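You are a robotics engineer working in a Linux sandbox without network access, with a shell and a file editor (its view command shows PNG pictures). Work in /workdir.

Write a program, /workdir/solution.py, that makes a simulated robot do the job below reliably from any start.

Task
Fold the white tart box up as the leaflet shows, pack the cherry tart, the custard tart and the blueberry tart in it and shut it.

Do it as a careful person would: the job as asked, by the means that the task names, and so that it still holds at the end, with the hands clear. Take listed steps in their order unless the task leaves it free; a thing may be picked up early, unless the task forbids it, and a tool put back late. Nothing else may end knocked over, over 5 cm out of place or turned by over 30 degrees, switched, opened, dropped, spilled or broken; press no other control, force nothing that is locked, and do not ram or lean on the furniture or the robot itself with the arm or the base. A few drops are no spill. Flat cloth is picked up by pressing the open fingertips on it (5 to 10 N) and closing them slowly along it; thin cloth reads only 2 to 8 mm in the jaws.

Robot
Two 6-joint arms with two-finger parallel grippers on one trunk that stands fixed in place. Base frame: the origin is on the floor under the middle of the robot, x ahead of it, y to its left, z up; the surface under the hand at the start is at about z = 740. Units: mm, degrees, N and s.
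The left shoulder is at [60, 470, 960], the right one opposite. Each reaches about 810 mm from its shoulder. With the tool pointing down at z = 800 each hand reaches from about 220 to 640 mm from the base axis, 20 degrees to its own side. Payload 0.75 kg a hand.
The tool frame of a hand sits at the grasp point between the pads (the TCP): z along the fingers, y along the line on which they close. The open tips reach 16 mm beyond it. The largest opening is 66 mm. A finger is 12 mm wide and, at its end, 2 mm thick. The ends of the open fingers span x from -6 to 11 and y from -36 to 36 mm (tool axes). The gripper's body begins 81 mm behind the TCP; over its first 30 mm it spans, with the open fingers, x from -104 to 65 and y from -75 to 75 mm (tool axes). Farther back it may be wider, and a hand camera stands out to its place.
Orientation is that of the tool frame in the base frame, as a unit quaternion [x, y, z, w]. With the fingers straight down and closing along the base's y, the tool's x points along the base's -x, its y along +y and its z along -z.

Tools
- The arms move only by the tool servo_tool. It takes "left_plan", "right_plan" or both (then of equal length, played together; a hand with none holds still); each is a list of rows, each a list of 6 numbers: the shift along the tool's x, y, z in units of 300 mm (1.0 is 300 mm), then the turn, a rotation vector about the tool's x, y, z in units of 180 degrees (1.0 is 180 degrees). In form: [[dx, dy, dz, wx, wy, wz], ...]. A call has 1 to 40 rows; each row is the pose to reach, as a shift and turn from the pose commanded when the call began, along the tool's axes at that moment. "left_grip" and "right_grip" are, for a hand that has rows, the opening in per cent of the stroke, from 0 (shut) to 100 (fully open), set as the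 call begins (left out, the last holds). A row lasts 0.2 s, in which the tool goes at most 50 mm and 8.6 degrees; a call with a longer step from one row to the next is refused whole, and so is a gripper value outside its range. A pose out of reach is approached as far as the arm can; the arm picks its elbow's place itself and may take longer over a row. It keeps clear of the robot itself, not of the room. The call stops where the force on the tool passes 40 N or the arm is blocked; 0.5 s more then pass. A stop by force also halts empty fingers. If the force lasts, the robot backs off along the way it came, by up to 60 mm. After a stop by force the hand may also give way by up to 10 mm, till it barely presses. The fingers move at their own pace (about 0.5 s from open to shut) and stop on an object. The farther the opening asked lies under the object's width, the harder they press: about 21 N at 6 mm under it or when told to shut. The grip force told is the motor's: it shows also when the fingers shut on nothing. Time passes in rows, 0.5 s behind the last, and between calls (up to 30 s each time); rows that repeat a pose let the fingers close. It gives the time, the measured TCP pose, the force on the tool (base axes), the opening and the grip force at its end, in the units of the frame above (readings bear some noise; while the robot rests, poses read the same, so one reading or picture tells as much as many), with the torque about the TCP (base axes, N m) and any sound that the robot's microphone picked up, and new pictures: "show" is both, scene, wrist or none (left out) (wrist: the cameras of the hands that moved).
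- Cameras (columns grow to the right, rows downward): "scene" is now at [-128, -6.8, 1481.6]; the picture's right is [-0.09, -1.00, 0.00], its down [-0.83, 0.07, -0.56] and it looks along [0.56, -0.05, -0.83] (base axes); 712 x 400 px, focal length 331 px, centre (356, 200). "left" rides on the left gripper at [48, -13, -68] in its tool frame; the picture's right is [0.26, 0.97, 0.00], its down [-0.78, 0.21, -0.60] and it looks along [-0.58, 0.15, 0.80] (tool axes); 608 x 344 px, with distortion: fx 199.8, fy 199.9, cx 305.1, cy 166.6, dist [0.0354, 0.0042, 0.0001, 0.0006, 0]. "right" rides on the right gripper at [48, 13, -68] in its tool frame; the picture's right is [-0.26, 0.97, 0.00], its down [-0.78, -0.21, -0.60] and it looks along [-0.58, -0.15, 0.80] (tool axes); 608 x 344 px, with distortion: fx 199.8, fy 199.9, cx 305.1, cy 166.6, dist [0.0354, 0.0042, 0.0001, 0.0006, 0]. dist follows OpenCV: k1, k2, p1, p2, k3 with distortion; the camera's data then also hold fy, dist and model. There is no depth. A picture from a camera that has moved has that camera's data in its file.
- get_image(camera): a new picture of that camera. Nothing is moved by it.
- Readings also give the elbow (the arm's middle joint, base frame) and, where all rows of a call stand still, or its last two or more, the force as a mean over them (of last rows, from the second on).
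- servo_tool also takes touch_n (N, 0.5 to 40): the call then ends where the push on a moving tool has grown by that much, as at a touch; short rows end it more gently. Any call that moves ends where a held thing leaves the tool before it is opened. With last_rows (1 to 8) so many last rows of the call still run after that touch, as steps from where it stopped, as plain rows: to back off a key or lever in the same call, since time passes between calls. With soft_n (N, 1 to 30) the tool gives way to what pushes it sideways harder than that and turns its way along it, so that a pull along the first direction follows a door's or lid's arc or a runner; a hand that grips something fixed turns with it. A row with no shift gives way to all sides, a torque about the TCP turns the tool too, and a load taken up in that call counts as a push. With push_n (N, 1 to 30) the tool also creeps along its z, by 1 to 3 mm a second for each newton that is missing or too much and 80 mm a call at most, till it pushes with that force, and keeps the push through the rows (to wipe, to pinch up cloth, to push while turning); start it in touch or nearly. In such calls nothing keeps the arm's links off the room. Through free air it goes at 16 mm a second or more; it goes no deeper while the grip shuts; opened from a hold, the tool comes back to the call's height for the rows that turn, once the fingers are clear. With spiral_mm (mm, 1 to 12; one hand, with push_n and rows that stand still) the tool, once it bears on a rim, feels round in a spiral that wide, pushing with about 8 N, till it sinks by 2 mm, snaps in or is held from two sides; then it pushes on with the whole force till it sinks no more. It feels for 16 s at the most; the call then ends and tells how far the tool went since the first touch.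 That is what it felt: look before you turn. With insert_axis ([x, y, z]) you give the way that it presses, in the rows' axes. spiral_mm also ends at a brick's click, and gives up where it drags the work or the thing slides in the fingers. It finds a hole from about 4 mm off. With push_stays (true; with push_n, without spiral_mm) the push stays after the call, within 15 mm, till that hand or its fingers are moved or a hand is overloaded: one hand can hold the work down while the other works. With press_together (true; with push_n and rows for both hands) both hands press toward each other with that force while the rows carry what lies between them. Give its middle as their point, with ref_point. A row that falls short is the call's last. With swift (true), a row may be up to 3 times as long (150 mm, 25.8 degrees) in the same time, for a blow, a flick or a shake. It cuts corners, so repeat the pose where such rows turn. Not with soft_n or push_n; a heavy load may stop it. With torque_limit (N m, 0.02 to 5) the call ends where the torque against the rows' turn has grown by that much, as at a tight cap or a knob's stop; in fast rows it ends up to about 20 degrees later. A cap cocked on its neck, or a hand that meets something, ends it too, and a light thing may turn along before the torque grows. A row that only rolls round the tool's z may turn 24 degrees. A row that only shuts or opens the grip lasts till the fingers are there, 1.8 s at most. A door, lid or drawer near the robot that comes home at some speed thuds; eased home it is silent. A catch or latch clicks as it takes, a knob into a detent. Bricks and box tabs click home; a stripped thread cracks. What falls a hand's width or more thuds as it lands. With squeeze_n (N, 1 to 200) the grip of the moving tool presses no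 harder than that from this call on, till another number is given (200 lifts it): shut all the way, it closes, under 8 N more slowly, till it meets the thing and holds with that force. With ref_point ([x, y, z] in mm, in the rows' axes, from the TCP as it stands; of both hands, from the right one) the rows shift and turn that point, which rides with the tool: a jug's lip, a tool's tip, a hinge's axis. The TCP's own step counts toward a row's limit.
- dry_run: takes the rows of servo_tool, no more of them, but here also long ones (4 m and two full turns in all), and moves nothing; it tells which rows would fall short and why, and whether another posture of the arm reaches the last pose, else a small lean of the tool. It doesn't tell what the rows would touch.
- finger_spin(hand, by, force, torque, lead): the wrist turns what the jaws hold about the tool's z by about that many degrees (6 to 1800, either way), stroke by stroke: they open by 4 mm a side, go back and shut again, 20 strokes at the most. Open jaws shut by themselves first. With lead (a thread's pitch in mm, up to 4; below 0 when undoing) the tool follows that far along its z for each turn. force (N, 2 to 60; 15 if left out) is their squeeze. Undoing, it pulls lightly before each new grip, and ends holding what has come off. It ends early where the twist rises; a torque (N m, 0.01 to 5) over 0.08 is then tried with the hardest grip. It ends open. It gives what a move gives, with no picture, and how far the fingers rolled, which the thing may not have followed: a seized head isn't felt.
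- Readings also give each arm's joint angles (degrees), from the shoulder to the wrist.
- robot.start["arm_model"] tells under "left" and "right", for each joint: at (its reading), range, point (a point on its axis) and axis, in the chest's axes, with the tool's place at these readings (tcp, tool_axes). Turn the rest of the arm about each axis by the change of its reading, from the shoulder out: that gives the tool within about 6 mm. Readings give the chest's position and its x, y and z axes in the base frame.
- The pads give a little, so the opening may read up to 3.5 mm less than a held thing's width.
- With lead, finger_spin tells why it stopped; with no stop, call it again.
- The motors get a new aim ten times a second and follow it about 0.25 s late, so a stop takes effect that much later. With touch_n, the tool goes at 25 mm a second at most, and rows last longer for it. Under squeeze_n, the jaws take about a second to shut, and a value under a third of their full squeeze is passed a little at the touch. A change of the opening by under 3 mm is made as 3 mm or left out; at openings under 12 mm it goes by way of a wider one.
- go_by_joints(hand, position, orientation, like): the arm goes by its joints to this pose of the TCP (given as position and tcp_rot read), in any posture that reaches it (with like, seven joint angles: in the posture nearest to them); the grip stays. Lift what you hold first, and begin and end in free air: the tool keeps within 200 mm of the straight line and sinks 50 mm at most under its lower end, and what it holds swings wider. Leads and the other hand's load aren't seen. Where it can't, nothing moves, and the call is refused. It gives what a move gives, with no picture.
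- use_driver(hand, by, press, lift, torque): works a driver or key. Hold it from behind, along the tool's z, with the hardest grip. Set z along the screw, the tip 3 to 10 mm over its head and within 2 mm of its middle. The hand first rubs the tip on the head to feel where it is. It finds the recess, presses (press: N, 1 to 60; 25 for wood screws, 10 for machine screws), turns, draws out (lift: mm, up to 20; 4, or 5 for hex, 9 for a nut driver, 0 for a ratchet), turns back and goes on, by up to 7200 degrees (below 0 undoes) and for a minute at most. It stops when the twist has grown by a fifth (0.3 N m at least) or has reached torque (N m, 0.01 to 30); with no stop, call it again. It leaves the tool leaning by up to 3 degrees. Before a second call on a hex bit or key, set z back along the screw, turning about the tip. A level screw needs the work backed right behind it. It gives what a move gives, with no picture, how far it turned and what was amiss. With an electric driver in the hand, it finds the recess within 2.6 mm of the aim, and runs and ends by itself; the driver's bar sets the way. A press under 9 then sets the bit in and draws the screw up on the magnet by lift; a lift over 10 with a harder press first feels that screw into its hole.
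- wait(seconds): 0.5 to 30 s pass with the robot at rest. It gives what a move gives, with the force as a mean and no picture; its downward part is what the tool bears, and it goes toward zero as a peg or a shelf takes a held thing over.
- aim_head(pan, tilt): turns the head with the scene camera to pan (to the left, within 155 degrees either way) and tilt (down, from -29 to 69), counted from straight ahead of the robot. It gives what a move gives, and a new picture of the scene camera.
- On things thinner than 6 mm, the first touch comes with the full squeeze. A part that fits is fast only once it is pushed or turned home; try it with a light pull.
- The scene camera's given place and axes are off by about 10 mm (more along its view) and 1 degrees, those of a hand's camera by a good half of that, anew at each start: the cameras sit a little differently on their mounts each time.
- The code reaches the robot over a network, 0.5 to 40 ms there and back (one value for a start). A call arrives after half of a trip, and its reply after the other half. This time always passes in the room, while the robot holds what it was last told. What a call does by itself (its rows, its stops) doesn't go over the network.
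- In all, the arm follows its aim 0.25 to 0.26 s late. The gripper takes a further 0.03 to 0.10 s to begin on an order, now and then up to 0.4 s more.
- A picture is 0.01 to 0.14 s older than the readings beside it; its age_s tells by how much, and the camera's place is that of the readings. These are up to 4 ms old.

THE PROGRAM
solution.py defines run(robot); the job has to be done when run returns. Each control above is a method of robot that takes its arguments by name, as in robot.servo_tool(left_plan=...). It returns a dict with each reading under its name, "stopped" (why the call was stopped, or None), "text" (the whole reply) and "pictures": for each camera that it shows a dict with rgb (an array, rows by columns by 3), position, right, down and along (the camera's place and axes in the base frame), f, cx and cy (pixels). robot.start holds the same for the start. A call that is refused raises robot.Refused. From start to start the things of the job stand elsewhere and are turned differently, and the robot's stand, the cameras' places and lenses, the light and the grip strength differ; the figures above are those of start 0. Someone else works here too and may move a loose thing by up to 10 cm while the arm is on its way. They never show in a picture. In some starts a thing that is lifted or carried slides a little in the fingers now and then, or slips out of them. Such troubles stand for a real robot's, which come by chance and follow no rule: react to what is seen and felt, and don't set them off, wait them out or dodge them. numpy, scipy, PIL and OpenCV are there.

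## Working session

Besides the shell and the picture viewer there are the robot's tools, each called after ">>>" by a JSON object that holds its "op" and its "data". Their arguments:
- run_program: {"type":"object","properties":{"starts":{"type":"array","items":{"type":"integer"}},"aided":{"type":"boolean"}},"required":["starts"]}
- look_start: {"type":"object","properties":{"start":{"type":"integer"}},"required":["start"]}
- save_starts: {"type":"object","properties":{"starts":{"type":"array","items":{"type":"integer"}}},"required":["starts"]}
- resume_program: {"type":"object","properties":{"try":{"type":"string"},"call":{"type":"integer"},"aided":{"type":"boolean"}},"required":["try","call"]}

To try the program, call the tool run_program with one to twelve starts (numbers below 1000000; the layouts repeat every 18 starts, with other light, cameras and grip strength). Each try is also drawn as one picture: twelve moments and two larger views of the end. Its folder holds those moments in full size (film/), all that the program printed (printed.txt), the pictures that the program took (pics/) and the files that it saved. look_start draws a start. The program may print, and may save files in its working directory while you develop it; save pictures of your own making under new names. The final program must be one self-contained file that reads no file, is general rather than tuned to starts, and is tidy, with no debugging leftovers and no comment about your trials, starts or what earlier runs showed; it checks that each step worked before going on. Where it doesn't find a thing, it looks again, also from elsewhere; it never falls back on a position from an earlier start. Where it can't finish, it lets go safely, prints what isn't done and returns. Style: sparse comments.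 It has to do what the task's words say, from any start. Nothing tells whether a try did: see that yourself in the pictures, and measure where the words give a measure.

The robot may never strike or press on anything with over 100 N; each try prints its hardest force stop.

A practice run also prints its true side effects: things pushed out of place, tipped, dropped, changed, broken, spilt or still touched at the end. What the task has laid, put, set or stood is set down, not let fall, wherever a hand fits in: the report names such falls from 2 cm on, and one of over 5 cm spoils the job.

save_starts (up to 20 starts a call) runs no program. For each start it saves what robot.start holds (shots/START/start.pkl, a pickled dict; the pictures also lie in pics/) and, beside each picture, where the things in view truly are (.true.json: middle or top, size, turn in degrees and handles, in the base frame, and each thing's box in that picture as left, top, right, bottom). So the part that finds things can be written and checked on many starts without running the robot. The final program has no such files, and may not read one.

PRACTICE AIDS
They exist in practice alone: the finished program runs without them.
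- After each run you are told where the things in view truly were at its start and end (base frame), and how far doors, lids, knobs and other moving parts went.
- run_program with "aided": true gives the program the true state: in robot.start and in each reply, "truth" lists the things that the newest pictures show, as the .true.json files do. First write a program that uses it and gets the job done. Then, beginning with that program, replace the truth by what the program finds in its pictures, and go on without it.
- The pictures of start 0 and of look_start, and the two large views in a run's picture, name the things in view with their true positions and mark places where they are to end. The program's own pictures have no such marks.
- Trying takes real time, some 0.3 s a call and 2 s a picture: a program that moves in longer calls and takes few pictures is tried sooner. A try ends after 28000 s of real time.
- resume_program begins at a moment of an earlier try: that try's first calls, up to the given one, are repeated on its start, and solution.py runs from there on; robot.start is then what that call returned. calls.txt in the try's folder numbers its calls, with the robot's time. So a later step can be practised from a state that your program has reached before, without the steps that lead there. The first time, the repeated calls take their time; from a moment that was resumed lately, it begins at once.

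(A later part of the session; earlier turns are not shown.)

>>> {"op": "run_program", "data": {"starts": [84,85,86,87,88,89,90,91,92,93,94,95]}}

```text
start 84: the program ran to its end; ended at 1425 s after 849 calls; force stops 0; side effects: none; picture: runs/082_start84/film.png
truly, at the start (base frame, mm): white tart box middle [417.0, -8.0, 741.0], turned -3.0 degrees; cherry tart middle [585.0, -252.0, 751.0], turned 57.0 degrees; white tart box inside top [417.0, -6.0, 743.0], turned -3.0 degrees; custard tart middle [325.0, -323.0, 751.0], turned -54.0 degrees; blueberry tart middle [498.0, -298.0, 751.0], turned -8.0 degrees; white tart box left side middle [307.0, -2.0, 741.0], turned to -0.0 degrees (shut 90.0, open 0.0); white tart box left back ear middle [313.0, 113.0, 741.0], turned to 0.0 degrees (shut 90.0, open 0.0); white tart box back wall middle [423.0, 108.0, 741.0], turned to -0.0 degrees (shut 90.0, open 0.0); white tart box left front ear middle [301.0, -117.0, 741.0], turned to -0.0 degrees (shut 90.0, open 0.0); white tart box front wall middle [412.0, -123.0, 741.0], turned to -0.0 degrees (shut 90.0, open 0.0); white tart box right side middle [528.0, -13.0, 741.0], turned to -0.0 degrees (shut 90.0, open 0.0); white tart box left lid wing middle [329.0, 227.0, 741.0], turned to 0.0 degrees (shut 90.0, open 0.0); white tart box right back ear middle [533.0, 102.0, 741.0], turned to 0.0 degrees (shut 90.0, open 0.0); white tart box wall top middle [410.0, -153.0, 741.0], turned to -0.0 degrees (shut 90.0, open 0.0); white tart box lid middle [428.0, 218.0, 741.0], turned to 0.0 degrees (shut 90.0, open 0.0); white tart box inner wall middle [409.0, -182.0, 741.0], turned to -0.0 degrees (shut 90.0, open 0.0)
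truly, at the end (base frame, mm): white tart box wall top middle [445.0, -112.0, 795.0], turned to 84.3 degrees (shut 90.0, open 0.0); white tart box front wall middle [445.0, -116.0, 768.0], turned to 89.5 degrees (shut 90.0, open 0.0); white tart box inner wall middle [444.0, -109.0, 769.0], turned to 94.9 degrees (shut 90.0, open 0.0); white tart box back wall middle [425.0, 63.0, 768.0], turned to 87.8 degrees (shut 90.0, open 0.0)
truly, parts that move: white tart box left side turns from 90 (shut) to 0 (open) degrees: -0 at the start, -0 to 157 on the way, 89.7 at the end; white tart box left back ear turns from 90 (shut) to 0 (open) degrees: 0 at the start, -65.7 to 150 on the way, 90.1 at the end; white tart box back wall turns from 90 (shut) to 0 (open) degrees: -0 at the start, -0.9 to 90.5 on the way, 87.8 at the end; white tart box left front ear turns from 90 (shut) to 0 (open) degrees: -0 at the start, -65.7 to 149.3 on the way, 89.6 at the end; white tart box front wall turns from 90 (shut) to 0 (open) degrees: -0 at the start, -0.1 to 90.8 on the way, 89.5 at the end; white tart box right side turns from 90 (shut) to 0 (open) degrees: -0 at the start, -0 to 159.6 on the way, 90.2 at the end; white tart box left lid wing turns from 90 (shut) to 0 (open) degrees: 0 at the start, 0 to 154.7 on the way, 90.1 at the end; white tart box right back ear turns from 90 (shut) to 0 (open) degrees: 0 at the start, -74 to 149.4 on the way, 90 at the end
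pack the custard tart: the fingers have missed the custard tart
The box is folded, packed and shut.

start 85: the program ran to its end; ended at 1479 s after 931 calls; force stops 1, the hardest at 40 N; side effects: none; picture: runs/082_start85/film.png
truly, at the start (base frame, mm): white tart box middle [418.0, 60.0, 741.0], turned 25.0 degrees; cherry tart middle [378.0, -217.0, 751.0], turned -174.0 degrees; white tart box inside top [418.0, 61.0, 743.0], turned 25.0 degrees; custard tart middle [378.0, -317.0, 751.0], turned -165.0 degrees; blueberry tart middle [603.0, -280.0, 751.0], turned 131.0 degrees; white tart box left side middle [318.0, 12.0, 741.0], turned to -0.0 degrees (shut 90.0, open 0.0); white tart box left front ear middle [368.0, -92.0, 741.0], turned to -0.0 degrees (shut 90.0, open 0.0); white tart box left back ear middle [269.0, 116.0, 741.0], turned to 0.0 degrees (shut 90.0, open 0.0); white tart box front wall middle [468.0, -45.0, 741.0], turned to -0.0 degrees (shut 90.0, open 0.0); white tart box back wall middle [369.0, 164.0, 741.0], turned to -0.0 degrees (shut 90.0, open 0.0); white tart box wall top middle [481.0, -72.0, 741.0], turned to -0.0 degrees (shut 90.0, open 0.0); white tart box right side middle [518.0, 107.0, 741.0], turned to -0.0 degrees (shut 90.0, open 0.0); white tart box inner wall middle [493.0, -99.0, 741.0], turned to -0.0 degrees (shut 90.0, open 0.0); white tart box right front ear middle [567.0, 3.0, 741.0], turned to -0.0 degrees (shut 90.0, open 0.0); white tart box right back ear middle [469.0, 211.0, 741.0], turned to 0.0 degrees (shut 90.0, open 0.0); white tart box left lid wing middle [230.0, 224.0, 741.0], turned to 0.0 degrees (shut 90.0, open 0.0)
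truly, at the end (base frame, mm): white tart box middle [431.0, -7.0, 741.0], turned 14.0 degrees; white tart box wall top middle [452.0, -90.0, 795.0], turned to 84.5 degrees (shut 90.0, open 0.0); white tart box front wall middle [453.0, -93.0, 768.0], turned to 89.5 degrees (shut 90.0, open 0.0); white tart box inner wall middle [451.0, -87.0, 769.0], turned to 94.7 degrees (shut 90.0, open 0.0); white tart box back wall middle [409.0, 81.0, 768.0], turned to 87.7 degrees (shut 90.0, open 0.0)
truly, parts that move: white tart box left side turns from 90 (shut) to 0 (open) degrees: -0 at the start, -0 to 159.3 on the way, 90.1 at the end; white tart box left front ear turns from 90 (shut) to 0 (open) degrees: -0 at the start, -73.1 to 150.2 on the way, 89.6 at the end; white tart box left back ear turns from 90 (shut) to 0 (open) degrees: 0 at the start, -73.1 to 149.7 on the way, 90 at the end; white tart box front wall turns from 90 (shut) to 0 (open) degrees: -0 at the start, -0.1 to 90.9 on the way, 89.5 at the end; white tart box back wall turns from 90 (shut) to 0 (open) degrees: -0 at the start, -1.1 to 90.5 on the way, 87.7 at the end; white tart box wall top turns from 90 (shut) to 0 (open) degrees: -0 at the start, -0 to 97.6 on the way, 84.5 at the end; white tart box right side turns from 90 (shut) to 0 (open) degrees: -0 at the start, -0 to 149.2 on the way, 89.7 at the end; white tart box inner wall turns from 90 (shut) to 0 (open) degrees: -0 at the start, -0.1 to 109.3 on the way, 94.7 at the end
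fold the far side: the left hand was stopped (stopped in row 3 (left hand): the force on the tool passed its limit at 40 N (the readings are from after the stop); the commanded pose is now the measured one)
The box is folded, packed and shut.

start 86: the program ran to its end; ended at 1589 s after 929 calls; force stops 1, the hardest at 40 N; side effects: none; picture: runs/082_start86/film.png
truly, at the start (base frame, mm): white tart box middle [446.0, 53.0, 741.0], turned -29.0 degrees; cherry tart middle [426.0, -257.0, 751.0], turned 104.0 degrees; white tart box inside top [447.0, 54.0, 743.0], turned -29.0 degrees; custard tart middle [523.0, -220.0, 751.0], turned 117.0 degrees; blueberry tart middle [655.0, -172.0, 751.0], turned -50.0 degrees; white tart box left front ear middle [294.0, 5.0, 741.0], turned to -0.0 degrees (shut 90.0, open 0.0); white tart box left side middle [349.0, 106.0, 741.0], turned to -0.0 degrees (shut 90.0, open 0.0); white tart box front wall middle [391.0, -49.0, 741.0], turned to -0.0 degrees (shut 90.0, open 0.0); white tart box inner wall middle [362.0, -101.0, 741.0], turned to -0.0 degrees (shut 90.0, open 0.0); white tart box wall top middle [376.0, -75.0, 741.0], turned to -0.0 degrees (shut 90.0, open 0.0); white tart box right front ear middle [488.0, -101.0, 741.0], turned to -0.0 degrees (shut 90.0, open 0.0); white tart box left back ear middle [404.0, 207.0, 741.0], turned to 0.0 degrees (shut 90.0, open 0.0); white tart box back wall middle [502.0, 154.0, 741.0], turned to -0.0 degrees (shut 90.0, open 0.0); white tart box right side middle [543.0, 0.0, 741.0], turned to -0.0 degrees (shut 90.0, open 0.0); white tart box right back ear middle [598.0, 101.0, 741.0], turned to 0.0 degrees (shut 90.0, open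 0.0); white tart box left lid wing middle [469.0, 302.0, 741.0], turned to 0.0 degrees (shut 90.0, open 0.0)
truly, at the end (base frame, mm): white tart box middle [431.0, -22.0, 741.0], turned 2.0 degrees; white tart box wall top middle [434.0, -107.0, 795.0], turned to 82.0 degrees (shut 90.0, open 0.0); white tart box front wall middle [434.0, -111.0, 768.0], turned to 89.5 degrees (shut 90.0, open 0.0); white tart box inner wall middle [434.0, -104.0, 769.0], turned to 97.1 degrees (shut 90.0, open 0.0); white tart box back wall middle [427.0, 69.0, 768.0], turned to 87.8 degrees (shut 90.0, open 0.0)
truly, parts that move: white tart box left front ear turns from 90 (shut) to 0 (open) degrees: -0 at the start, -65.7 to 149.8 on the way, 89.6 at the end; white tart box left side turns from 90 (shut) to 0 (open) degrees: -0 at the start, -0 to 157 on the way, 89.7 at the end; white tart box front wall turns from 90 (shut) to 0 (open) degrees: -0 at the start, -0.1 to 90.7 on the way, 89.5 at the end; white tart box inner wall turns from 90 (shut) to 0 (open) degrees: -0 at the start, -0 to 99.9 on the way, 97.1 at the end; white tart box wall top turns from 90 (shut) to 0 (open) degrees: -0 at the start, -0.4 to 97.6 on the way, 82 at the end; white tart box right front ear turns from 90 (shut) to 0 (open) degrees: -0 at the start, -74.2 to 150.1 on the way, 89.6 at the end; white tart box left back ear turns from 90 (shut) to 0 (open) degrees: 0 at the start, -65.7 to 149 on the way, 90 at the end; white tart box back wall turns from 90 (shut) to 0 (open) degrees: -0 at the start, -0.6 to 90.5 on the way, 87.8 at the end
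The box is folded, packed and shut.

start 87: the program ran to its end; ended at 1563 s after 954 calls; force stops 0; side effects: none; picture: runs/082_start87/film.png
truly, at the start (base frame, mm): white tart box middle [419.0, 229.0, 741.0], turned 44.0 degrees; cherry tart middle [678.0, -130.0, 751.0], turned -157.0 degrees; white tart box inside top [418.0, 230.0, 743.0], turned 44.0 degrees; custard tart middle [539.0, -129.0, 751.0], turned -22.0 degrees; blueberry tart middle [334.0, -10.0, 751.0], turned -121.0 degrees; white tart box back wall middle [339.0, 313.0, 741.0], turned to -0.0 degrees (shut 90.0, open 0.0); white tart box left side middle [339.0, 153.0, 741.0], turned to -0.0 degrees (shut 90.0, open 0.0); white tart box left back ear middle [259.0, 236.0, 741.0], turned to 0.0 degrees (shut 90.0, open 0.0); white tart box right side middle [499.0, 305.0, 741.0], turned to -0.0 degrees (shut 90.0, open 0.0); white tart box right back ear middle [419.0, 389.0, 741.0], turned to 0.0 degrees (shut 90.0, open 0.0); white tart box front wall middle [499.0, 145.0, 741.0], turned to -0.0 degrees (shut 90.0, open 0.0); white tart box lid middle [263.0, 393.0, 741.0], turned to 0.0 degrees (shut 90.0, open 0.0); leaflet middle [577.0, 420.0, 873.0], turned -49.0 degrees; white tart box left lid wing middle [188.0, 326.0, 741.0], turned to 0.0 degrees (shut 90.0, open 0.0); white tart box left front ear middle [418.0, 70.0, 741.0], turned to -0.0 degrees (shut 90.0, open 0.0); white tart box wall top middle [519.0, 124.0, 741.0], turned to -0.0 degrees (shut 90.0, open 0.0)
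truly, at the end (base frame, mm): leaflet middle [577.0, 420.0, 873.0], turned -49.0 degrees; white tart box wall top middle [454.0, -115.0, 795.0], turned to 82.4 degrees (shut 90.0, open 0.0); white tart box front wall middle [454.0, -118.0, 768.0], turned to 89.5 degrees (shut 90.0, open 0.0); white tart box inner wall middle [453.0, -111.0, 769.0], turned to 96.8 degrees (shut 90.0, open 0.0); white tart box left side middle [351.0, -52.0, 768.0], turned to 90.5 degrees (shut 90.0, open 0.0); white tart box back wall middle [410.0, 56.0, 768.0], turned to 87.7 degrees (shut 90.0, open 0.0)
truly, parts that move: white tart box back wall turns from 90 (shut) to 0 (open) degrees: -0 at the start, -0.8 to 90.5 on the way, 87.7 at the end; white tart box left side turns from 90 (shut) to 0 (open) degrees: -0 at the start, -0 to 158.4 on the way, 90.5 at the end; white tart box left back ear turns from 90 (shut) to 0 (open) degrees: 0 at the start, -70.2 to 149.2 on the way, 90 at the end; white tart box right side turns from 90 (shut) to 0 (open) degrees: -0 at the start, -0 to 157.4 on the way, 89.7 at the end; white tart box right back ear turns from 90 (shut) to 0 (open) degrees: 0 at the start, -67 to 150.3 on the way, 90 at the end; white tart box front wall turns from 90 (shut) to 0 (open) degrees: -0 at the start, -0.1 to 90.5 on the way, 89.5 at the end; white tart box lid turns from 90 (shut) to 0 (open) degrees: 0 at the start, -1.2 to 94.5 on the way, 94.5 at the end; white tart box left lid wing turns from 90 (shut) to 0 (open) degrees: 0 at the start, 0 to 156.7 on the way, 90.3 at the end
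The box is folded, packed and shut.

start 88: the program ran to its end; ended at 1663 s after 1025 calls; force stops 4, the hardest at 43 N; side effects: none; picture: runs/082_start88/film.png
truly, at the start (base frame, mm): white tart box middle [363.0, 350.0, 741.0], turned 70.0 degrees; cherry tart middle [478.0, 130.0, 751.0], turned -104.0 degrees; white tart box inside top [362.0, 350.0, 743.0], turned 70.0 degrees; custard tart middle [562.0, -8.0, 751.0], turned 80.0 degrees; blueberry tart middle [368.0, 55.0, 751.0], turned 75.0 degrees; white tart box back wall middle [255.0, 390.0, 741.0], turned to -0.0 degrees (shut 90.0, open 0.0); white tart box left side middle [325.0, 246.0, 741.0], turned to -0.0 degrees (shut 90.0, open 0.0); white tart box left back ear middle [217.0, 286.0, 741.0], turned to 0.0 degrees (shut 90.0, open 0.0); white tart box right side middle [401.0, 454.0, 741.0], turned to -0.0 degrees (shut 90.0, open 0.0); white tart box right back ear middle [293.0, 493.0, 741.0], turned to 0.0 degrees (shut 90.0, open 0.0); white tart box front wall middle [472.0, 310.0, 741.0], turned to -0.0 degrees (shut 90.0, open 0.0); white tart box left front ear middle [433.0, 207.0, 741.0], turned to -0.0 degrees (shut 90.0, open 0.0); white tart box lid middle [151.0, 428.0, 741.0], turned to 0.0 degrees (shut 90.0, open 0.0); white tart box wall top middle [500.0, 300.0, 741.0], turned to -0.0 degrees (shut 90.0, open 0.0); white tart box right front ear middle [509.0, 414.0, 741.0], turned to -0.0 degrees (shut 90.0, open 0.0); white tart box inner wall middle [528.0, 290.0, 741.0], turned to -0.0 degrees (shut 90.0, open 0.0)
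truly, at the end (base frame, mm): white tart box middle [437.0, -15.0, 741.0], turned 13.0 degrees; leaflet middle [573.0, 525.0, 873.0], turned -34.0 degrees; white tart box left front ear middle [402.0, -111.0, 768.0], turned to 89.6 degrees (shut 90.0, open 0.0); white tart box wall top middle [455.0, -99.0, 795.0], turned to 80.8 degrees (shut 90.0, open 0.0); white tart box front wall middle [456.0, -103.0, 768.0], turned to 89.5 degrees (shut 90.0, open 0.0); white tart box inner wall middle [455.0, -96.0, 769.0], turned to 98.4 degrees (shut 90.0, open 0.0); white tart box back wall middle [417.0, 73.0, 768.0], turned to 87.7 degrees (shut 90.0, open 0.0)
truly, parts that move: white tart box back wall turns from 90 (shut) to 0 (open) degrees: -0 at the start, -0.7 to 90.5 on the way, 87.7 at the end; white tart box left side turns from 90 (shut) to 0 (open) degrees: -0 at the start, -0 to 157.9 on the way, 90 at the end; white tart box left back ear turns from 90 (shut) to 0 (open) degrees: 0 at the start, -68.7 to 146.4 on the way, 90 at the end; white tart box right side turns from 90 (shut) to 0 (open) degrees: -0 at the start, -0 to 157.7 on the way, 90.2 at the end; white tart box right back ear turns from 90 (shut) to 0 (open) degrees: 0 at the start, -67.7 to 149.6 on the way, 90 at the end; white tart box front wall turns from 90 (shut) to 0 (open) degrees: -0 at the start, -0.1 to 90.6 on the way, 89.5 at the end; white tart box left front ear turns from 90 (shut) to 0 (open) degrees: -0 at the start, -68.7 to 150.5 on the way, 89.6 at the end; white tart box lid turns from 90 (shut) to 0 (open) degrees: 0 at the start, -1.4 to 94.5 on the way, 94.5 at the end
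fold the far side: the left hand was stopped (stopped in row 1 (left hand): the force on the tool passed its limit at 40 N (the readings are from after the stop); the commanded pose is now the measured one)
fold the far side: the left hand was stopped (stopped in row 2 (left hand): the force on the tool passed its limit at 43 N (the readings are from after the stop); the commanded pose is now the measured one)
fold the near side: the left hand was stopped (stopped in row 13 (left hand): the force on the tool passed its limit at 40 N (the readings are from after the stop); the commanded pose is now the measured one)
The box is folded, packed and shut.

start 89: the program ran to its end; ended at 1673 s after 997 calls; force stops 0; side effects: none; picture: runs/082_start89/film.png
truly, at the start (base frame, mm): white tart box middle [316.0, 114.0, 741.0], turned 29.0 degrees; cherry tart middle [585.0, -11.0, 751.0], turned 19.0 degrees; white tart box inside top [316.0, 115.0, 743.0], turned 29.0 degrees; custard tart middle [464.0, -116.0, 751.0], turned 150.0 degrees; blueberry tart middle [536.0, 144.0, 751.0], turned -136.0 degrees; white tart box right side middle [414.0, 167.0, 741.0], turned to -0.0 degrees (shut 90.0, open 0.0); white tart box right back ear middle [359.0, 268.0, 741.0], turned to 0.0 degrees (shut 90.0, open 0.0); white tart box back wall middle [261.0, 216.0, 741.0], turned to -0.0 degrees (shut 90.0, open 0.0); white tart box right front ear middle [468.0, 66.0, 741.0], turned to -0.0 degrees (shut 90.0, open 0.0); white tart box front wall middle [372.0, 12.0, 741.0], turned to -0.0 degrees (shut 90.0, open 0.0); white tart box left front ear middle [274.0, -40.0, 741.0], turned to -0.0 degrees (shut 90.0, open 0.0); white tart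 box wall top middle [386.0, -14.0, 741.0], turned to -0.0 degrees (shut 90.0, open 0.0); white tart box left side middle [219.0, 61.0, 741.0], turned to -0.0 degrees (shut 90.0, open 0.0); white tart box right lid wing middle [295.0, 364.0, 741.0], turned to 0.0 degrees (shut 90.0, open 0.0); white tart box lid middle [208.0, 313.0, 741.0], turned to 0.0 degrees (shut 90.0, open 0.0); white tart box inner wall middle [400.0, -40.0, 741.0], turned to -0.0 degrees (shut 90.0, open 0.0)
truly, at the end (base frame, mm): white tart box middle [434.0, -18.0, 741.0], turned 13.0 degrees; leaflet middle [533.0, 525.0, 873.0], turned -35.0 degrees; white tart box wall top middle [453.0, -102.0, 795.0], turned to 82.8 degrees (shut 90.0, open 0.0); white tart box front wall middle [454.0, -106.0, 768.0], turned to 89.5 degrees (shut 90.0, open 0.0); white tart box inner wall middle [452.0, -99.0, 769.0], turned to 96.4 degrees (shut 90.0, open 0.0); white tart box back wall middle [414.0, 69.0, 768.0], turned to 87.7 degrees (shut 90.0, open 0.0)
truly, parts that move: white tart box right side turns from 90 (shut) to 0 (open) degrees: -0 at the start, -0 to 157.7 on the way, 90 at the end; white tart box right back ear turns from 90 (shut) to 0 (open) degrees: 0 at the start, -67.9 to 150.3 on the way, 87.1 at the end; white tart box back wall turns from 90 (shut) to 0 (open) degrees: -0 at the start, -0.6 to 90.5 on the way, 87.7 at the end; white tart box right front ear turns from 90 (shut) to 0 (open) degrees: -0 at the start, -68 to 149.5 on the way, 89.6 at the end; white tart box front wall turns from 90 (shut) to 0 (open) degrees: -0 at the start, -0.1 to 90.9 on the way, 89.5 at the end; white tart box left front ear turns from 90 (shut) to 0 (open) degrees: -0 at the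 start, -68.5 to 150.3 on the way, 89.6 at the end; white tart box wall top turns from 90 (shut) to 0 (open) degrees: -0 at the start, -0.4 to 97.3 on the way, 82.8 at the end; white tart box left side turns from 90 (shut) to 0 (open) degrees: -0 at the start, -0 to 157.8 on the way, 89.9 at the end
The box is folded, packed and shut.

start 90: the program ran to its end; ended at 1604 s after 977 calls; force stops 1, the hardest at 45 N; side effects: none; picture: runs/082_start90/film.png
truly, at the start (base frame, mm): white tart box middle [405.0, 266.0, 741.0], turned 67.0 degrees; cherry tart middle [355.0, 38.0, 751.0], turned 77.0 degrees; white tart box inside top [404.0, 267.0, 743.0], turned 67.0 degrees; custard tart middle [522.0, -59.0, 751.0], turned 163.0 degrees; blueberry tart middle [615.0, 45.0, 751.0], turned -29.0 degrees; leaflet middle [589.0, 468.0, 873.0], turned -38.0 degrees; white tart box right side middle [449.0, 368.0, 741.0], turned to -0.0 degrees (shut 90.0, open 0.0); white tart box right back ear middle [343.0, 413.0, 741.0], turned to 0.0 degrees (shut 90.0, open 0.0); white tart box right front ear middle [555.0, 322.0, 741.0], turned to -0.0 degrees (shut 90.0, open 0.0); white tart box back wall middle [299.0, 312.0, 741.0], turned to -0.0 degrees (shut 90.0, open 0.0); white tart box front wall middle [511.0, 221.0, 741.0], turned to -0.0 degrees (shut 90.0, open 0.0); white tart box left front ear middle [467.0, 119.0, 741.0], turned to -0.0 degrees (shut 90.0, open 0.0); white tart box left side middle [361.0, 165.0, 741.0], turned to -0.0 degrees (shut 90.0, open 0.0); white tart box wall top middle [539.0, 209.0, 741.0], turned to -0.0 degrees (shut 90.0, open 0.0); white tart box inner wall middle [566.0, 197.0, 741.0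], turned to -0.0 degrees (shut 90.0, open 0.0); white tart box right lid wing middle [234.0, 449.0, 741.0], turned to 0.0 degrees (shut 90.0, open 0.0)
truly, at the end (base frame, mm): white tart box middle [430.0, -8.0, 741.0], turned 14.0 degrees; leaflet middle [589.0, 468.0, 873.0], turned -38.0 degrees; white tart box wall top middle [450.0, -92.0, 795.0], turned to 81.4 degrees (shut 90.0, open 0.0); white tart box front wall middle [451.0, -95.0, 768.0], turned to 89.5 degrees (shut 90.0, open 0.0); white tart box inner wall middle [449.0, -88.0, 769.0], turned to 97.7 degrees (shut 90.0, open 0.0); white tart box back wall middle [408.0, 79.0, 768.0], turned to 87.7 degrees (shut 90.0, open 0.0)
truly, parts that move: white tart box right side turns from 90 (shut) to 0 (open) degrees: -0 at the start, -0 to 157.9 on the way, 90 at the end; white tart box right back ear turns from 90 (shut) to 0 (open) degrees: 0 at the start, -68.6 to 149.2 on the way, 90 at the end; white tart box right front ear turns from 90 (shut) to 0 (open) degrees: -0 at the start, -68.6 to 150 on the way, 89.6 at the end; white tart box back wall turns from 90 (shut) to 0 (open) degrees: -0 at the start, -0.4 to 90.5 on the way, 87.7 at the end; white tart box front wall turns from 90 (shut) to 0 (open) degrees: -0 at the start, -0.1 to 90.5 on the way, 89.5 at the end; white tart box left front ear turns from 90 (shut) to 0 (open) degrees: -0 at the start, -67.3 to 149.5 on the way, 89.6 at the end; white tart box left side turns from 90 (shut) to 0 (open) degrees: -0 at the start, -0 to 157.5 on the way, 90.4 at the end; white tart box wall top turns from 90 (shut) to 0 (open) degrees: -0 at the start, -0 to 97.6 on the way, 81.4 at the end
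fold the near wing: the left hand was stopped (stopped in row 2 (left hand): the force on the tool passed its limit at 45 N (the readings are from after the stop); the commanded pose is now the measured one)
The box is folded, packed and shut.

start 91: the program ran to its end; ended at 1571 s after 943 calls; force stops 1, the hardest at 40 N; side effects: none; picture: runs/082_start91/film.png
truly, at the start (base frame, mm): white tart box middle [388.0, 39.0, 741.0], turned -6.0 degrees; cherry tart middle [397.0, -339.0, 751.0], turned 87.0 degrees; white tart box inside top [388.0, 41.0, 743.0], turned -6.0 degrees; custard tart middle [274.0, -266.0, 751.0], turned -176.0 degrees; blueberry tart middle [498.0, -368.0, 751.0], turned -64.0 degrees; white tart box inner wall middle [369.0, -135.0, 741.0], turned to -0.0 degrees (shut 90.0, open 0.0); white tart box left side middle [278.0, 51.0, 741.0], turned to -0.0 degrees (shut 90.0, open 0.0); white tart box wall top middle [372.0, -105.0, 741.0], turned to -0.0 degrees (shut 90.0, open 0.0); white tart box left front ear middle [265.0, -63.0, 741.0], turned to -0.0 degrees (shut 90.0, open 0.0); white tart box left back ear middle [290.0, 166.0, 741.0], turned to 0.0 degrees (shut 90.0, open 0.0); white tart box front wall middle [375.0, -76.0, 741.0], turned to -0.0 degrees (shut 90.0, open 0.0); white tart box back wall middle [400.0, 154.0, 741.0], turned to -0.0 degrees (shut 90.0, open 0.0); white tart box right front ear middle [485.0, -87.0, 741.0], turned to -0.0 degrees (shut 90.0, open 0.0); white tart box right side middle [498.0, 28.0, 741.0], turned to -0.0 degrees (shut 90.0, open 0.0); white tart box left lid wing middle [312.0, 278.0, 741.0], turned to 0.0 degrees (shut 90.0, open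 0.0); white tart box right back ear middle [510.0, 142.0, 741.0], turned to 0.0 degrees (shut 90.0, open 0.0)
truly, at the end (base frame, mm): white tart box middle [441.0, -16.0, 741.0], turned 8.0 degrees; white tart box wall top middle [452.0, -101.0, 795.0], turned to 80.8 degrees (shut 90.0, open 0.0); white tart box front wall middle [453.0, -105.0, 768.0], turned to 89.5 degrees (shut 90.0, open 0.0); white tart box inner wall middle [452.0, -98.0, 769.0], turned to 98.3 degrees (shut 90.0, open 0.0); white tart box back wall middle [429.0, 73.0, 768.0], turned to 87.8 degrees (shut 90.0, open 0.0)
truly, parts that move: white tart box inner wall turns from 90 (shut) to 0 (open) degrees: -0 at the start, -0.2 to 109.8 on the way, 98.3 at the end; white tart box left side turns from 90 (shut) to 0 (open) degrees: -0 at the start, -0 to 157.3 on the way, 89.7 at the end; white tart box wall top turns from 90 (shut) to 0 (open) degrees: -0 at the start, -0 to 97.5 on the way, 80.8 at the end; white tart box left front ear turns from 90 (shut) to 0 (open) degrees: -0 at the start, -66.8 to 149.6 on the way, 89.6 at the end; white tart box left back ear turns from 90 (shut) to 0 (open) degrees: 0 at the start, -66.8 to 149.9 on the way, 90 at the end; white tart box front wall turns from 90 (shut) to 0 (open) degrees: -0 at the start, -0.1 to 90.7 on the way, 89.5 at the end; white tart box back wall turns from 90 (shut) to 0 (open) degrees: -0 at the start, -1.4 to 90.5 on the way, 87.8 at the end; white tart box right front ear turns from 90 (shut) to 0 (open) degrees: -0 at the start, -64.2 to 149.3 on the way, 89.6 at the end
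The box is folded, packed and shut.

start 92: the program ran to its end; ended at 1467 s after 899 calls; force stops 1, the hardest at 45 N; side effects: none; picture: runs/082_start92/film.png
truly, at the start (base frame, mm): white tart box middle [395.0, 27.0, 741.0], turned 18.0 degrees; cherry tart middle [568.0, -279.0, 751.0], turned 30.0 degrees; white tart box inside top [394.0, 29.0, 743.0], turned 18.0 degrees; custard tart middle [444.0, -247.0, 751.0], turned 32.0 degrees; blueberry tart middle [316.0, -269.0, 751.0], turned 1.0 degrees; white tart box left side middle [290.0, -8.0, 741.0], turned to -0.0 degrees (shut 90.0, open 0.0); white tart box front wall middle [431.0, -83.0, 741.0], turned to -0.0 degrees (shut 90.0, open 0.0); white tart box back wall middle [358.0, 137.0, 741.0], turned to -0.0 degrees (shut 90.0, open 0.0); white tart box left front ear middle [326.0, -117.0, 741.0], turned to -0.0 degrees (shut 90.0, open 0.0); white tart box left back ear middle [254.0, 101.0, 741.0], turned to 0.0 degrees (shut 90.0, open 0.0); white tart box wall top middle [441.0, -111.0, 741.0], turned to -0.0 degrees (shut 90.0, open 0.0); white tart box inner wall middle [450.0, -139.0, 741.0], turned to -0.0 degrees (shut 90.0, open 0.0); white tart box right side middle [500.0, 62.0, 741.0], turned to -0.0 degrees (shut 90.0, open 0.0); white tart box right front ear middle [536.0, -47.0, 741.0], turned to -0.0 degrees (shut 90.0, open 0.0); white tart box right back ear middle [463.0, 171.0, 741.0], turned to 0.0 degrees (shut 90.0, open 0.0); white tart box lid middle [323.0, 242.0, 741.0], turned to 0.0 degrees (shut 90.0, open 0.0)
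truly, at the end (base frame, mm): white tart box inside top [438.0, -44.0, 743.0], turned 8.0 degrees; white tart box wall top middle [450.0, -131.0, 795.0], turned to 80.5 degrees (shut 90.0, open 0.0); white tart box front wall middle [450.0, -134.0, 768.0], turned to 89.5 degrees (shut 90.0, open 0.0); white tart box inner wall middle [449.0, -127.0, 769.0], turned to 98.6 degrees (shut 90.0, open 0.0); white tart box left side middle [355.0, -57.0, 768.0], turned to 89.6 degrees (shut 90.0, open 0.0)
truly, parts that move: white tart box left side turns from 90 (shut) to 0 (open) degrees: -0 at the start, -0 to 156.7 on the way, 89.6 at the end; white tart box front wall turns from 90 (shut) to 0 (open) degrees: -0 at the start, -0.1 to 90.5 on the way, 89.5 at the end; white tart box back wall turns from 90 (shut) to 0 (open) degrees: -0 at the start, -0.9 to 90.5 on the way, 87.8 at the end; white tart box left front ear turns from 90 (shut) to 0 (open) degrees: -0 at the start, -64.8 to 149.5 on the way, 89.6 at the end; white tart box left back ear turns from 90 (shut) to 0 (open) degrees: 0 at the start, -64.8 to 148.5 on the way, 90 at the end; white tart box wall top turns from 90 (shut) to 0 (open) degrees: -0 at the start, -0 to 97.6 on the way, 80.5 at the end; white tart box inner wall turns from 90 (shut) to 0 (open) degrees: -0 at the start, -0 to 109.1 on the way, 98.6 at the end; white tart box right side turns from 90 (shut) to 0 (open) degrees: -0 at the start, -0 to 157.5 on the way, 90 at the end
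fold the flap: the left hand was stopped (stopped in row 2 (left hand): the force on the tool passed its limit at 45 N (the readings are from after the stop); the commanded pose is now the measured one)
The box is folded, packed and shut.

start 93: the program ran to its end; ended at 1506 s after 871 calls; force stops 0; side effects: none; picture: runs/082_start93/film.png
truly, at the start (base frame, mm): white tart box middle [462.0, 34.0, 741.0], turned -17.0 degrees; cherry tart middle [267.0, -274.0, 751.0], turned -86.0 degrees; white tart box inside top [463.0, 36.0, 743.0], turned -17.0 degrees; custard tart middle [369.0, -310.0, 751.0], turned -54.0 degrees; blueberry tart middle [545.0, -369.0, 751.0], turned -43.0 degrees; white tart box left front ear middle [323.0, -44.0, 741.0], turned to -0.0 degrees (shut 90.0, open 0.0); white tart box left side middle [356.0, 66.0, 741.0], turned to -0.0 degrees (shut 90.0, open 0.0); white tart box front wall middle [428.0, -77.0, 741.0], turned to -0.0 degrees (shut 90.0, open 0.0); white tart box wall top middle [420.0, -105.0, 741.0], turned to -0.0 degrees (shut 90.0, open 0.0); white tart box inner wall middle [411.0, -134.0, 741.0], turned to -0.0 degrees (shut 90.0, open 0.0); white tart box left back ear middle [390.0, 176.0, 741.0], turned to 0.0 degrees (shut 90.0, open 0.0); white tart box back wall middle [496.0, 145.0, 741.0], turned to -0.0 degrees (shut 90.0, open 0.0); white tart box right front ear middle [534.0, -108.0, 741.0], turned to -0.0 degrees (shut 90.0, open 0.0); white tart box right side middle [568.0, 2.0, 741.0], turned to -0.0 degrees (shut 90.0, open 0.0); white tart box left lid wing middle [433.0, 283.0, 741.0], turned to 0.0 degrees (shut 90.0, open 0.0); white tart box right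 back ear middle [601.0, 112.0, 741.0], turned to 0.0 degrees (shut 90.0, open 0.0)
truly, at the end (base frame, mm): white tart box middle [438.0, -24.0, 741.0], turned 6.0 degrees; white tart box wall top middle [447.0, -110.0, 795.0], turned to 83.7 degrees (shut 90.0, open 0.0); white tart box front wall middle [448.0, -113.0, 768.0], turned to 89.5 degrees (shut 90.0, open 0.0); white tart box inner wall middle [447.0, -106.0, 769.0], turned to 95.5 degrees (shut 90.0, open 0.0); white tart box back wall middle [428.0, 65.0, 768.0], turned to 87.7 degrees (shut 90.0, open 0.0)
truly, parts that move: white tart box left front ear turns from 90 (shut) to 0 (open) degrees: -0 at the start, -71.8 to 150 on the way, 89.6 at the end; white tart box left side turns from 90 (shut) to 0 (open) degrees: -0 at the start, -0 to 158.9 on the way, 89.9 at the end; white tart box front wall turns from 90 (shut) to 0 (open) degrees: -0 at the start, -0.1 to 90.6 on the way, 89.5 at the end; white tart box wall top turns from 90 (shut) to 0 (open) degrees: -0 at the start, -0 to 97.6 on the way, 83.7 at the end; white tart box inner wall turns from 90 (shut) to 0 (open) degrees: -0 at the start, -0 to 110.3 on the way, 95.5 at the end; white tart box left back ear turns from 90 (shut) to 0 (open) degrees: 0 at the start, -71.8 to 149.6 on the way, 90 at the end; white tart box back wall turns from 90 (shut) to 0 (open) degrees: -0 at the start, -0.7 to 90.5 on the way, 87.7 at the end; white tart box right front ear turns from 90 (shut) to 0 (open) degrees: -0 at the start, -73.6 to 149.7 on the way, 89.6 at the end
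The box is folded, packed and shut.

start 94: the program ran to its end; ended at 1519 s after 902 calls; force stops 0; side effects: none; picture: runs/082_start94/film.png
truly, at the start (base frame, mm): white tart box middle [437.0, 5.0, 741.0], turned -9.0 degrees; cherry tart middle [396.0, -294.0, 751.0], turned 25.0 degrees; white tart box inside top [437.0, 6.0, 743.0], turned -9.0 degrees; custard tart middle [588.0, -271.0, 751.0], turned 115.0 degrees; blueberry tart middle [295.0, -316.0, 751.0], turned 10.0 degrees; white tart box left side middle [327.0, 21.0, 741.0], turned to -0.0 degrees (shut 90.0, open 0.0); white tart box left front ear middle [310.0, -92.0, 741.0], turned to -0.0 degrees (shut 90.0, open 0.0); white tart box left back ear middle [345.0, 135.0, 741.0], turned to 0.0 degrees (shut 90.0, open 0.0); white tart box front wall middle [419.0, -110.0, 741.0], turned to -0.0 degrees (shut 90.0, open 0.0); white tart box wall top middle [415.0, -139.0, 741.0], turned to -0.0 degrees (shut 90.0, open 0.0); white tart box back wall middle [454.0, 119.0, 741.0], turned to -0.0 degrees (shut 90.0, open 0.0); white tart box inner wall middle [410.0, -168.0, 741.0], turned to -0.0 degrees (shut 90.0, open 0.0); white tart box left lid wing middle [372.0, 247.0, 741.0], turned to 0.0 degrees (shut 90.0, open 0.0); white tart box right side middle [546.0, -12.0, 741.0], turned to -0.0 degrees (shut 90.0, open 0.0); white tart box right front ear middle [529.0, -126.0, 741.0], turned to -0.0 degrees (shut 90.0, open 0.0); white tart box lid middle [471.0, 228.0, 741.0], turned to 0.0 degrees (shut 90.0, open 0.0)
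truly, at the end (base frame, mm): white tart box middle [437.0, -16.0, 741.0], turned 7.0 degrees; white tart box wall top middle [447.0, -101.0, 795.0], turned to 80.9 degrees (shut 90.0, open 0.0); white tart box front wall middle [447.0, -104.0, 768.0], turned to 89.5 degrees (shut 90.0, open 0.0); white tart box inner wall middle [446.0, -97.0, 769.0], turned to 98.2 degrees (shut 90.0, open 0.0); white tart box back wall middle [427.0, 74.0, 768.0], turned to 87.7 degrees (shut 90.0, open 0.0)
truly, parts that move: white tart box left side turns from 90 (shut) to 0 (open) degrees: -0 at the start, -0 to 158.3 on the way, 90.4 at the end; white tart box left front ear turns from 90 (shut) to 0 (open) degrees: -0 at the start, -69.9 to 149.3 on the way, 89.6 at the end; white tart box left back ear turns from 90 (shut) to 0 (open) degrees: 0 at the start, -69.9 to 149.7 on the way, 90 at the end; white tart box front wall turns from 90 (shut) to 0 (open) degrees: -0 at the start, -0.1 to 90.5 on the way, 89.5 at the end; white tart box wall top turns from 90 (shut) to 0 (open) degrees: -0 at the start, -0 to 97.7 on the way, 80.9 at the end; white tart box back wall turns from 90 (shut) to 0 (open) degrees: -0 at the start, -1.9 to 90.5 on the way, 87.7 at the end; white tart box inner wall turns from 90 (shut) to 0 (open) degrees: -0 at the start, -0.2 to 109.2 on the way, 98.2 at the end; white tart box left lid wing turns from 90 (shut) to 0 (open) degrees: 0 at the start, 0 to 158.4 on the way, 90.7 at the end
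The box is folded, packed and shut.

start 95: the program ran to its end; ended at 1000 s after 559 calls; force stops 2, the hardest at 40 N; side effects: pz blueberry broken; picture: runs/082_start95/film.png
truly, at the start (base frame, mm): white tart box middle [316.0, 259.0, 741.0], turned 33.0 degrees; cherry tart middle [455.0, -103.0, 751.0], turned -141.0 degrees; white tart box inside top [315.0, 260.0, 743.0], turned 33.0 degrees; custard tart middle [569.0, 186.0, 751.0], turned -167.0 degrees; blueberry tart middle [546.0, 27.0, 751.0], turned 23.0 degrees; white tart box right side middle [408.0, 319.0, 741.0], turned to -0.0 degrees (shut 90.0, open 0.0); white tart box back wall middle [252.0, 356.0, 741.0], turned to -0.0 degrees (shut 90.0, open 0.0); white tart box right back ear middle [345.0, 416.0, 741.0], turned to 0.0 degrees (shut 90.0, open 0.0); white tart box front wall middle [379.0, 162.0, 741.0], turned to -0.0 degrees (shut 90.0, open 0.0); white tart box left side middle [223.0, 198.0, 741.0], turned to -0.0 degrees (shut 90.0, open 0.0); white tart box right front ear middle [471.0, 223.0, 741.0], turned to -0.0 degrees (shut 90.0, open 0.0); white tart box wall top middle [395.0, 137.0, 741.0], turned to -0.0 degrees (shut 90.0, open 0.0); white tart box left front ear middle [286.0, 102.0, 741.0], turned to -0.0 degrees (shut 90.0, open 0.0); white tart box lid middle [192.0, 448.0, 741.0], turned to 0.0 degrees (shut 90.0, open 0.0); white tart box inner wall middle [412.0, 112.0, 741.0], turned to -0.0 degrees (shut 90.0, open 0.0); white tart box right lid wing middle [273.0, 506.0, 741.0], turned to 0.0 degrees (shut 90.0, open 0.0)
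truly, at the end (base frame, mm): white tart box middle [507.0, 261.0, 762.0], turned -134.0 degrees; cherry tart middle [584.0, -209.0, 751.0], turned -163.0 degrees; white tart box inside top [508.0, 260.0, 763.0], turned -134.0 degrees; blueberry tart middle [575.0, 136.0, 769.0], turned -147.0 degrees; white tart box inner wall middle [380.0, 382.0, 759.0], turned to 1.1 degrees (shut 90.0, open 0.0); white tart box wall top middle [401.0, 362.0, 759.0], turned to 1.0 degrees (shut 90.0, open 0.0); white tart box left front ear middle [488.0, 405.0, 800.0], turned to -23.6 degrees (shut 90.0, open 0.0); white tart box front wall middle [423.0, 341.0, 759.0], turned to 0.3 degrees (shut 90.0, open 0.0); white tart box right front ear middle [352.0, 265.0, 763.0], turned to -11.9 degrees (shut 90.0, open 0.0); white tart box left side middle [561.0, 319.0, 801.0], turned to 89.7 degrees (shut 90.0, open 0.0); leaflet middle [605.0, 430.0, 873.0], turned -46.0 degrees; white tart box right side middle [438.0, 189.0, 770.0], turned to 59.3 degrees (shut 90.0, open 0.0); white tart box left back ear middle [650.0, 250.0, 805.0], turned to -23.4 degrees (shut 90.0, open 0.0); white tart box back wall middle [591.0, 181.0, 763.0], turned to -2.3 degrees (shut 90.0, open 0.0); white tart box right back ear middle [517.0, 106.0, 768.0], turned to -13.3 degrees (shut 90.0, open 0.0)
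truly, parts that move: white tart box right side turns from 90 (shut) to 0 (open) degrees: -0 at the start, -0 to 156.7 on the way, 59.3 at the end; white tart box back wall turns from 90 (shut) to 0 (open) degrees: -0 at the start, -5.4 to 7.8 on the way, -2.3 at the end; white tart box right back ear turns from 90 (shut) to 0 (open) degrees: 0 at the start, -64.7 to 0 on the way, -13.3 at the end; white tart box front wall turns from 90 (shut) to 0 (open) degrees: -0 at the start, -0 to 1 on the way, 0.3 at the end; white tart box left side turns from 90 (shut) to 0 (open) degrees: -0 at the start, -0 to 154.5 on the way, 89.7 at the end; white tart box right front ear turns from 90 (shut) to 0 (open) degrees: -0 at the start, -64.7 to -0 on the way, -11.9 at the end; white tart box wall top turns from 90 (shut) to 0 (open) degrees: -0 at the start, -0.1 to 1.1 on the way, 1 at the end; white tart box left front ear turns from 90 (shut) to 0 (open) degrees: -0 at the start, -57.6 to 0.1 on the way, -23.6 at the end
fold the near side: the left hand was stopped (stopped in row 2 (left hand): the force on the tool passed its limit at 40 N (the readings are from after the stop); the commanded pose is now the measured one)
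fold the near side: the box has moved
set the blueberry tart aside: the blueberry tart has slipped out of the fingers
fold the near side: the box is lost from sight
Not done: fold the box, pack the tarts, shut the box (the box is lost from sight).
```

View /workdir/runs/082_start95/film.png

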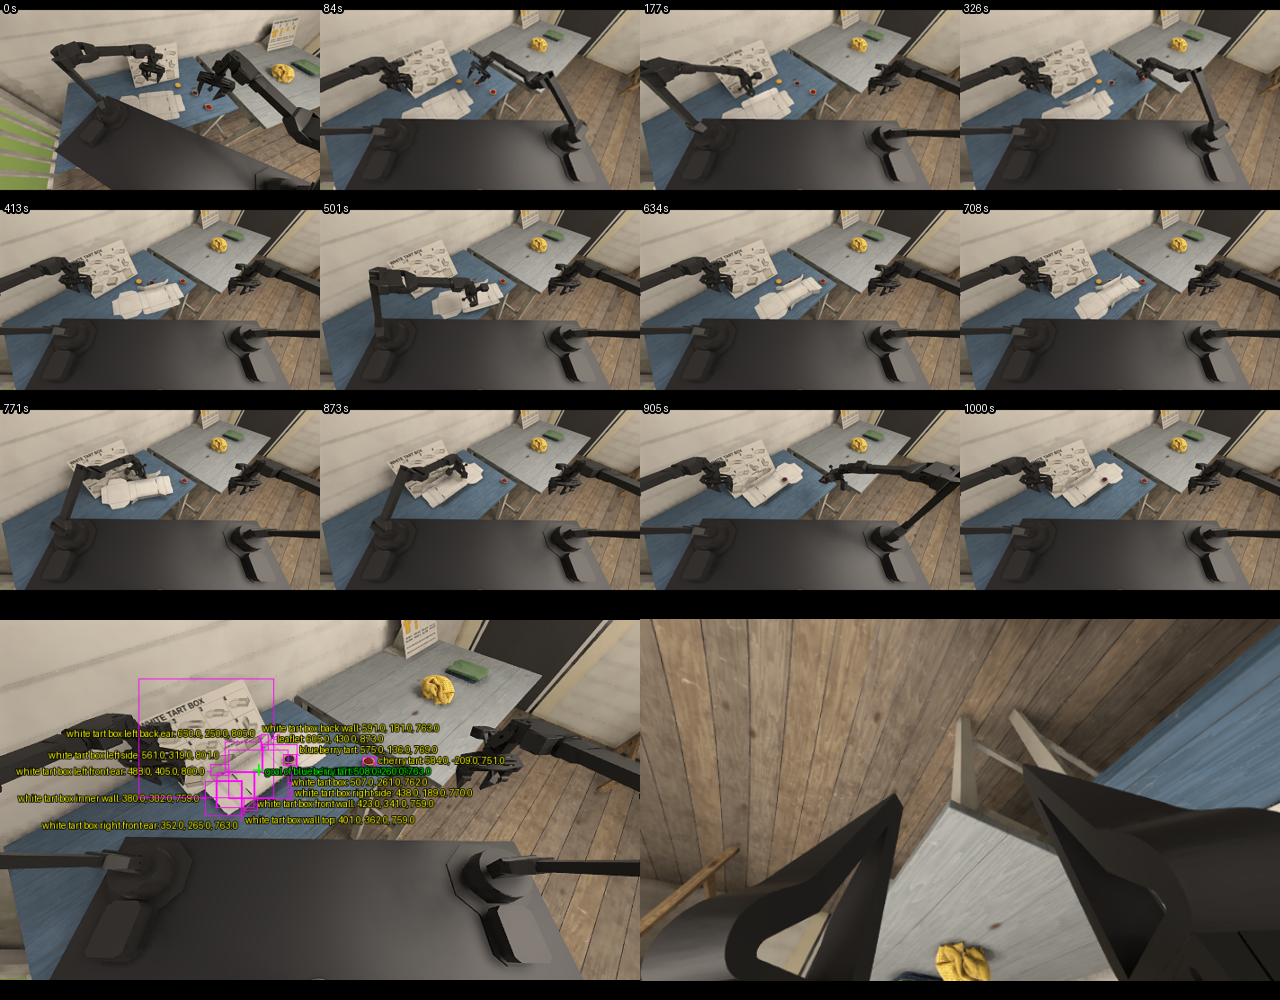

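```bash
cd /workdir
ls runs/082_start95; ls runs/082_start95/pics | grep png | tr '\n' ' '; ls runs/082_start95/film; cat runs/082_start95/printed.txt; grep -n "go_by\|wait" runs/082_start95/calls.txt | tr '\n' ';'
```

```text
calls.txt
film
film.png
pics
printed.txt
solution.py
000_left.png 000_right.png 000_scene.png 006_scene.png 007_scene.png 010_scene.png 013_left.png 016_left.png 018_left.png 021_left.png 023_left.png 026_left.png 028_left.png 031_left.png 035_scene.png 036_scene.png 040_right.png 043_right.png 045_right.png 048_right.png 050_right.png 053_right.png 055_right.png 058_right.png 062_scene.png 065_scene.png 066_scene.png 069_scene.png 070_left.png 096_scene.png 097_left.png 100_scene.png 101_left.png 127_scene.png 128_left.png 131_scene.png 132_left.png 155_scene.png 156_left.png 161_left.png 179_left.png 183_scene.png 186_scene.png 187_left.png 211_scene.png 212_left.png 216_scene.png 219_right.png 234_right.png 237_scene.png 240_scene.png 241_left.png 251_scene.png 252_left.png 255_scene.png 258_left.png 260_left.png 263_left.png 265_left.png 267_left.png 269_left.png 273_scene.png 274_scene.png 277_right.png 279_right.png 281_right.png 284_right.png 286_right.png 288_right.png 291_scene.png 294_scene.png 297_scene.png 298_left.png 324_scene.png 325_left.png 328_scene.png 329_left.png 349_scene.png 350_left.png 353_scene.png 354_left.png 374_scene.png 375_left.png 378_scene.png 379_left.png 393_scene.png 396_left.png 405_scene.png 415_left.png 418_scene.png 421_left.png 430_scene.png 440_left.png 443_scene.png 446_left.png 455_scene.png 465_left.png 468_scene.png 471_scene.png 472_left.png 475_scene.png 478_right.png 494_right.png 497_scene.png 500_left.png 509_scene.png 519_left.png 522_scene.png 525_left.png 535_scene.png 542_scene.png 545_left.png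 554_scene.png 562_left.png 565_scene.png 568_scene.png 569_left.png 572_scene.png 574_scene.png 575_right.png 584_scene.png 585_scene.png 587_scene.png 588_right.png 00_0s.png
01_84s.png
02_177s.png
03_326s.png
04_413s.png
05_501s.png
06_634s.png
07_708s.png
08_771s.png
09_873s.png
10_905s.png
11_1000s.png
fold the near side: the left hand was stopped (stopped in row 2 (left hand): the force on the tool passed its limit at 40 N (the readings are from after the stop); the commanded pose is now the measured one)
fold the near side: the box has moved
set the blueberry tart aside: the blueberry tart has slipped out of the fingers
fold the near side: the box is lost from sight
Not done: fold the box, pack the tarts, shut the box (the box is lost from sight).
1:1 0.8 s go_by_joints;2:2 1.5 s go_by_joints;71:71 128.2 s wait;99:99 166.2 s wait;125:125 205.4 s wait;173:173 275.1 s wait;174:174 275.8 s go_by_joints;175:175 276.6 s go_by_joints;278:278 482.9 s go_by_joints;279:279 483.7 s go_by_joints;281:281 487.9 s wait;305:305 520.0 s wait;330:330 560.0 s wait;351:351 585.8 s go_by_joints;352:352 586.5 s go_by_joints;
```

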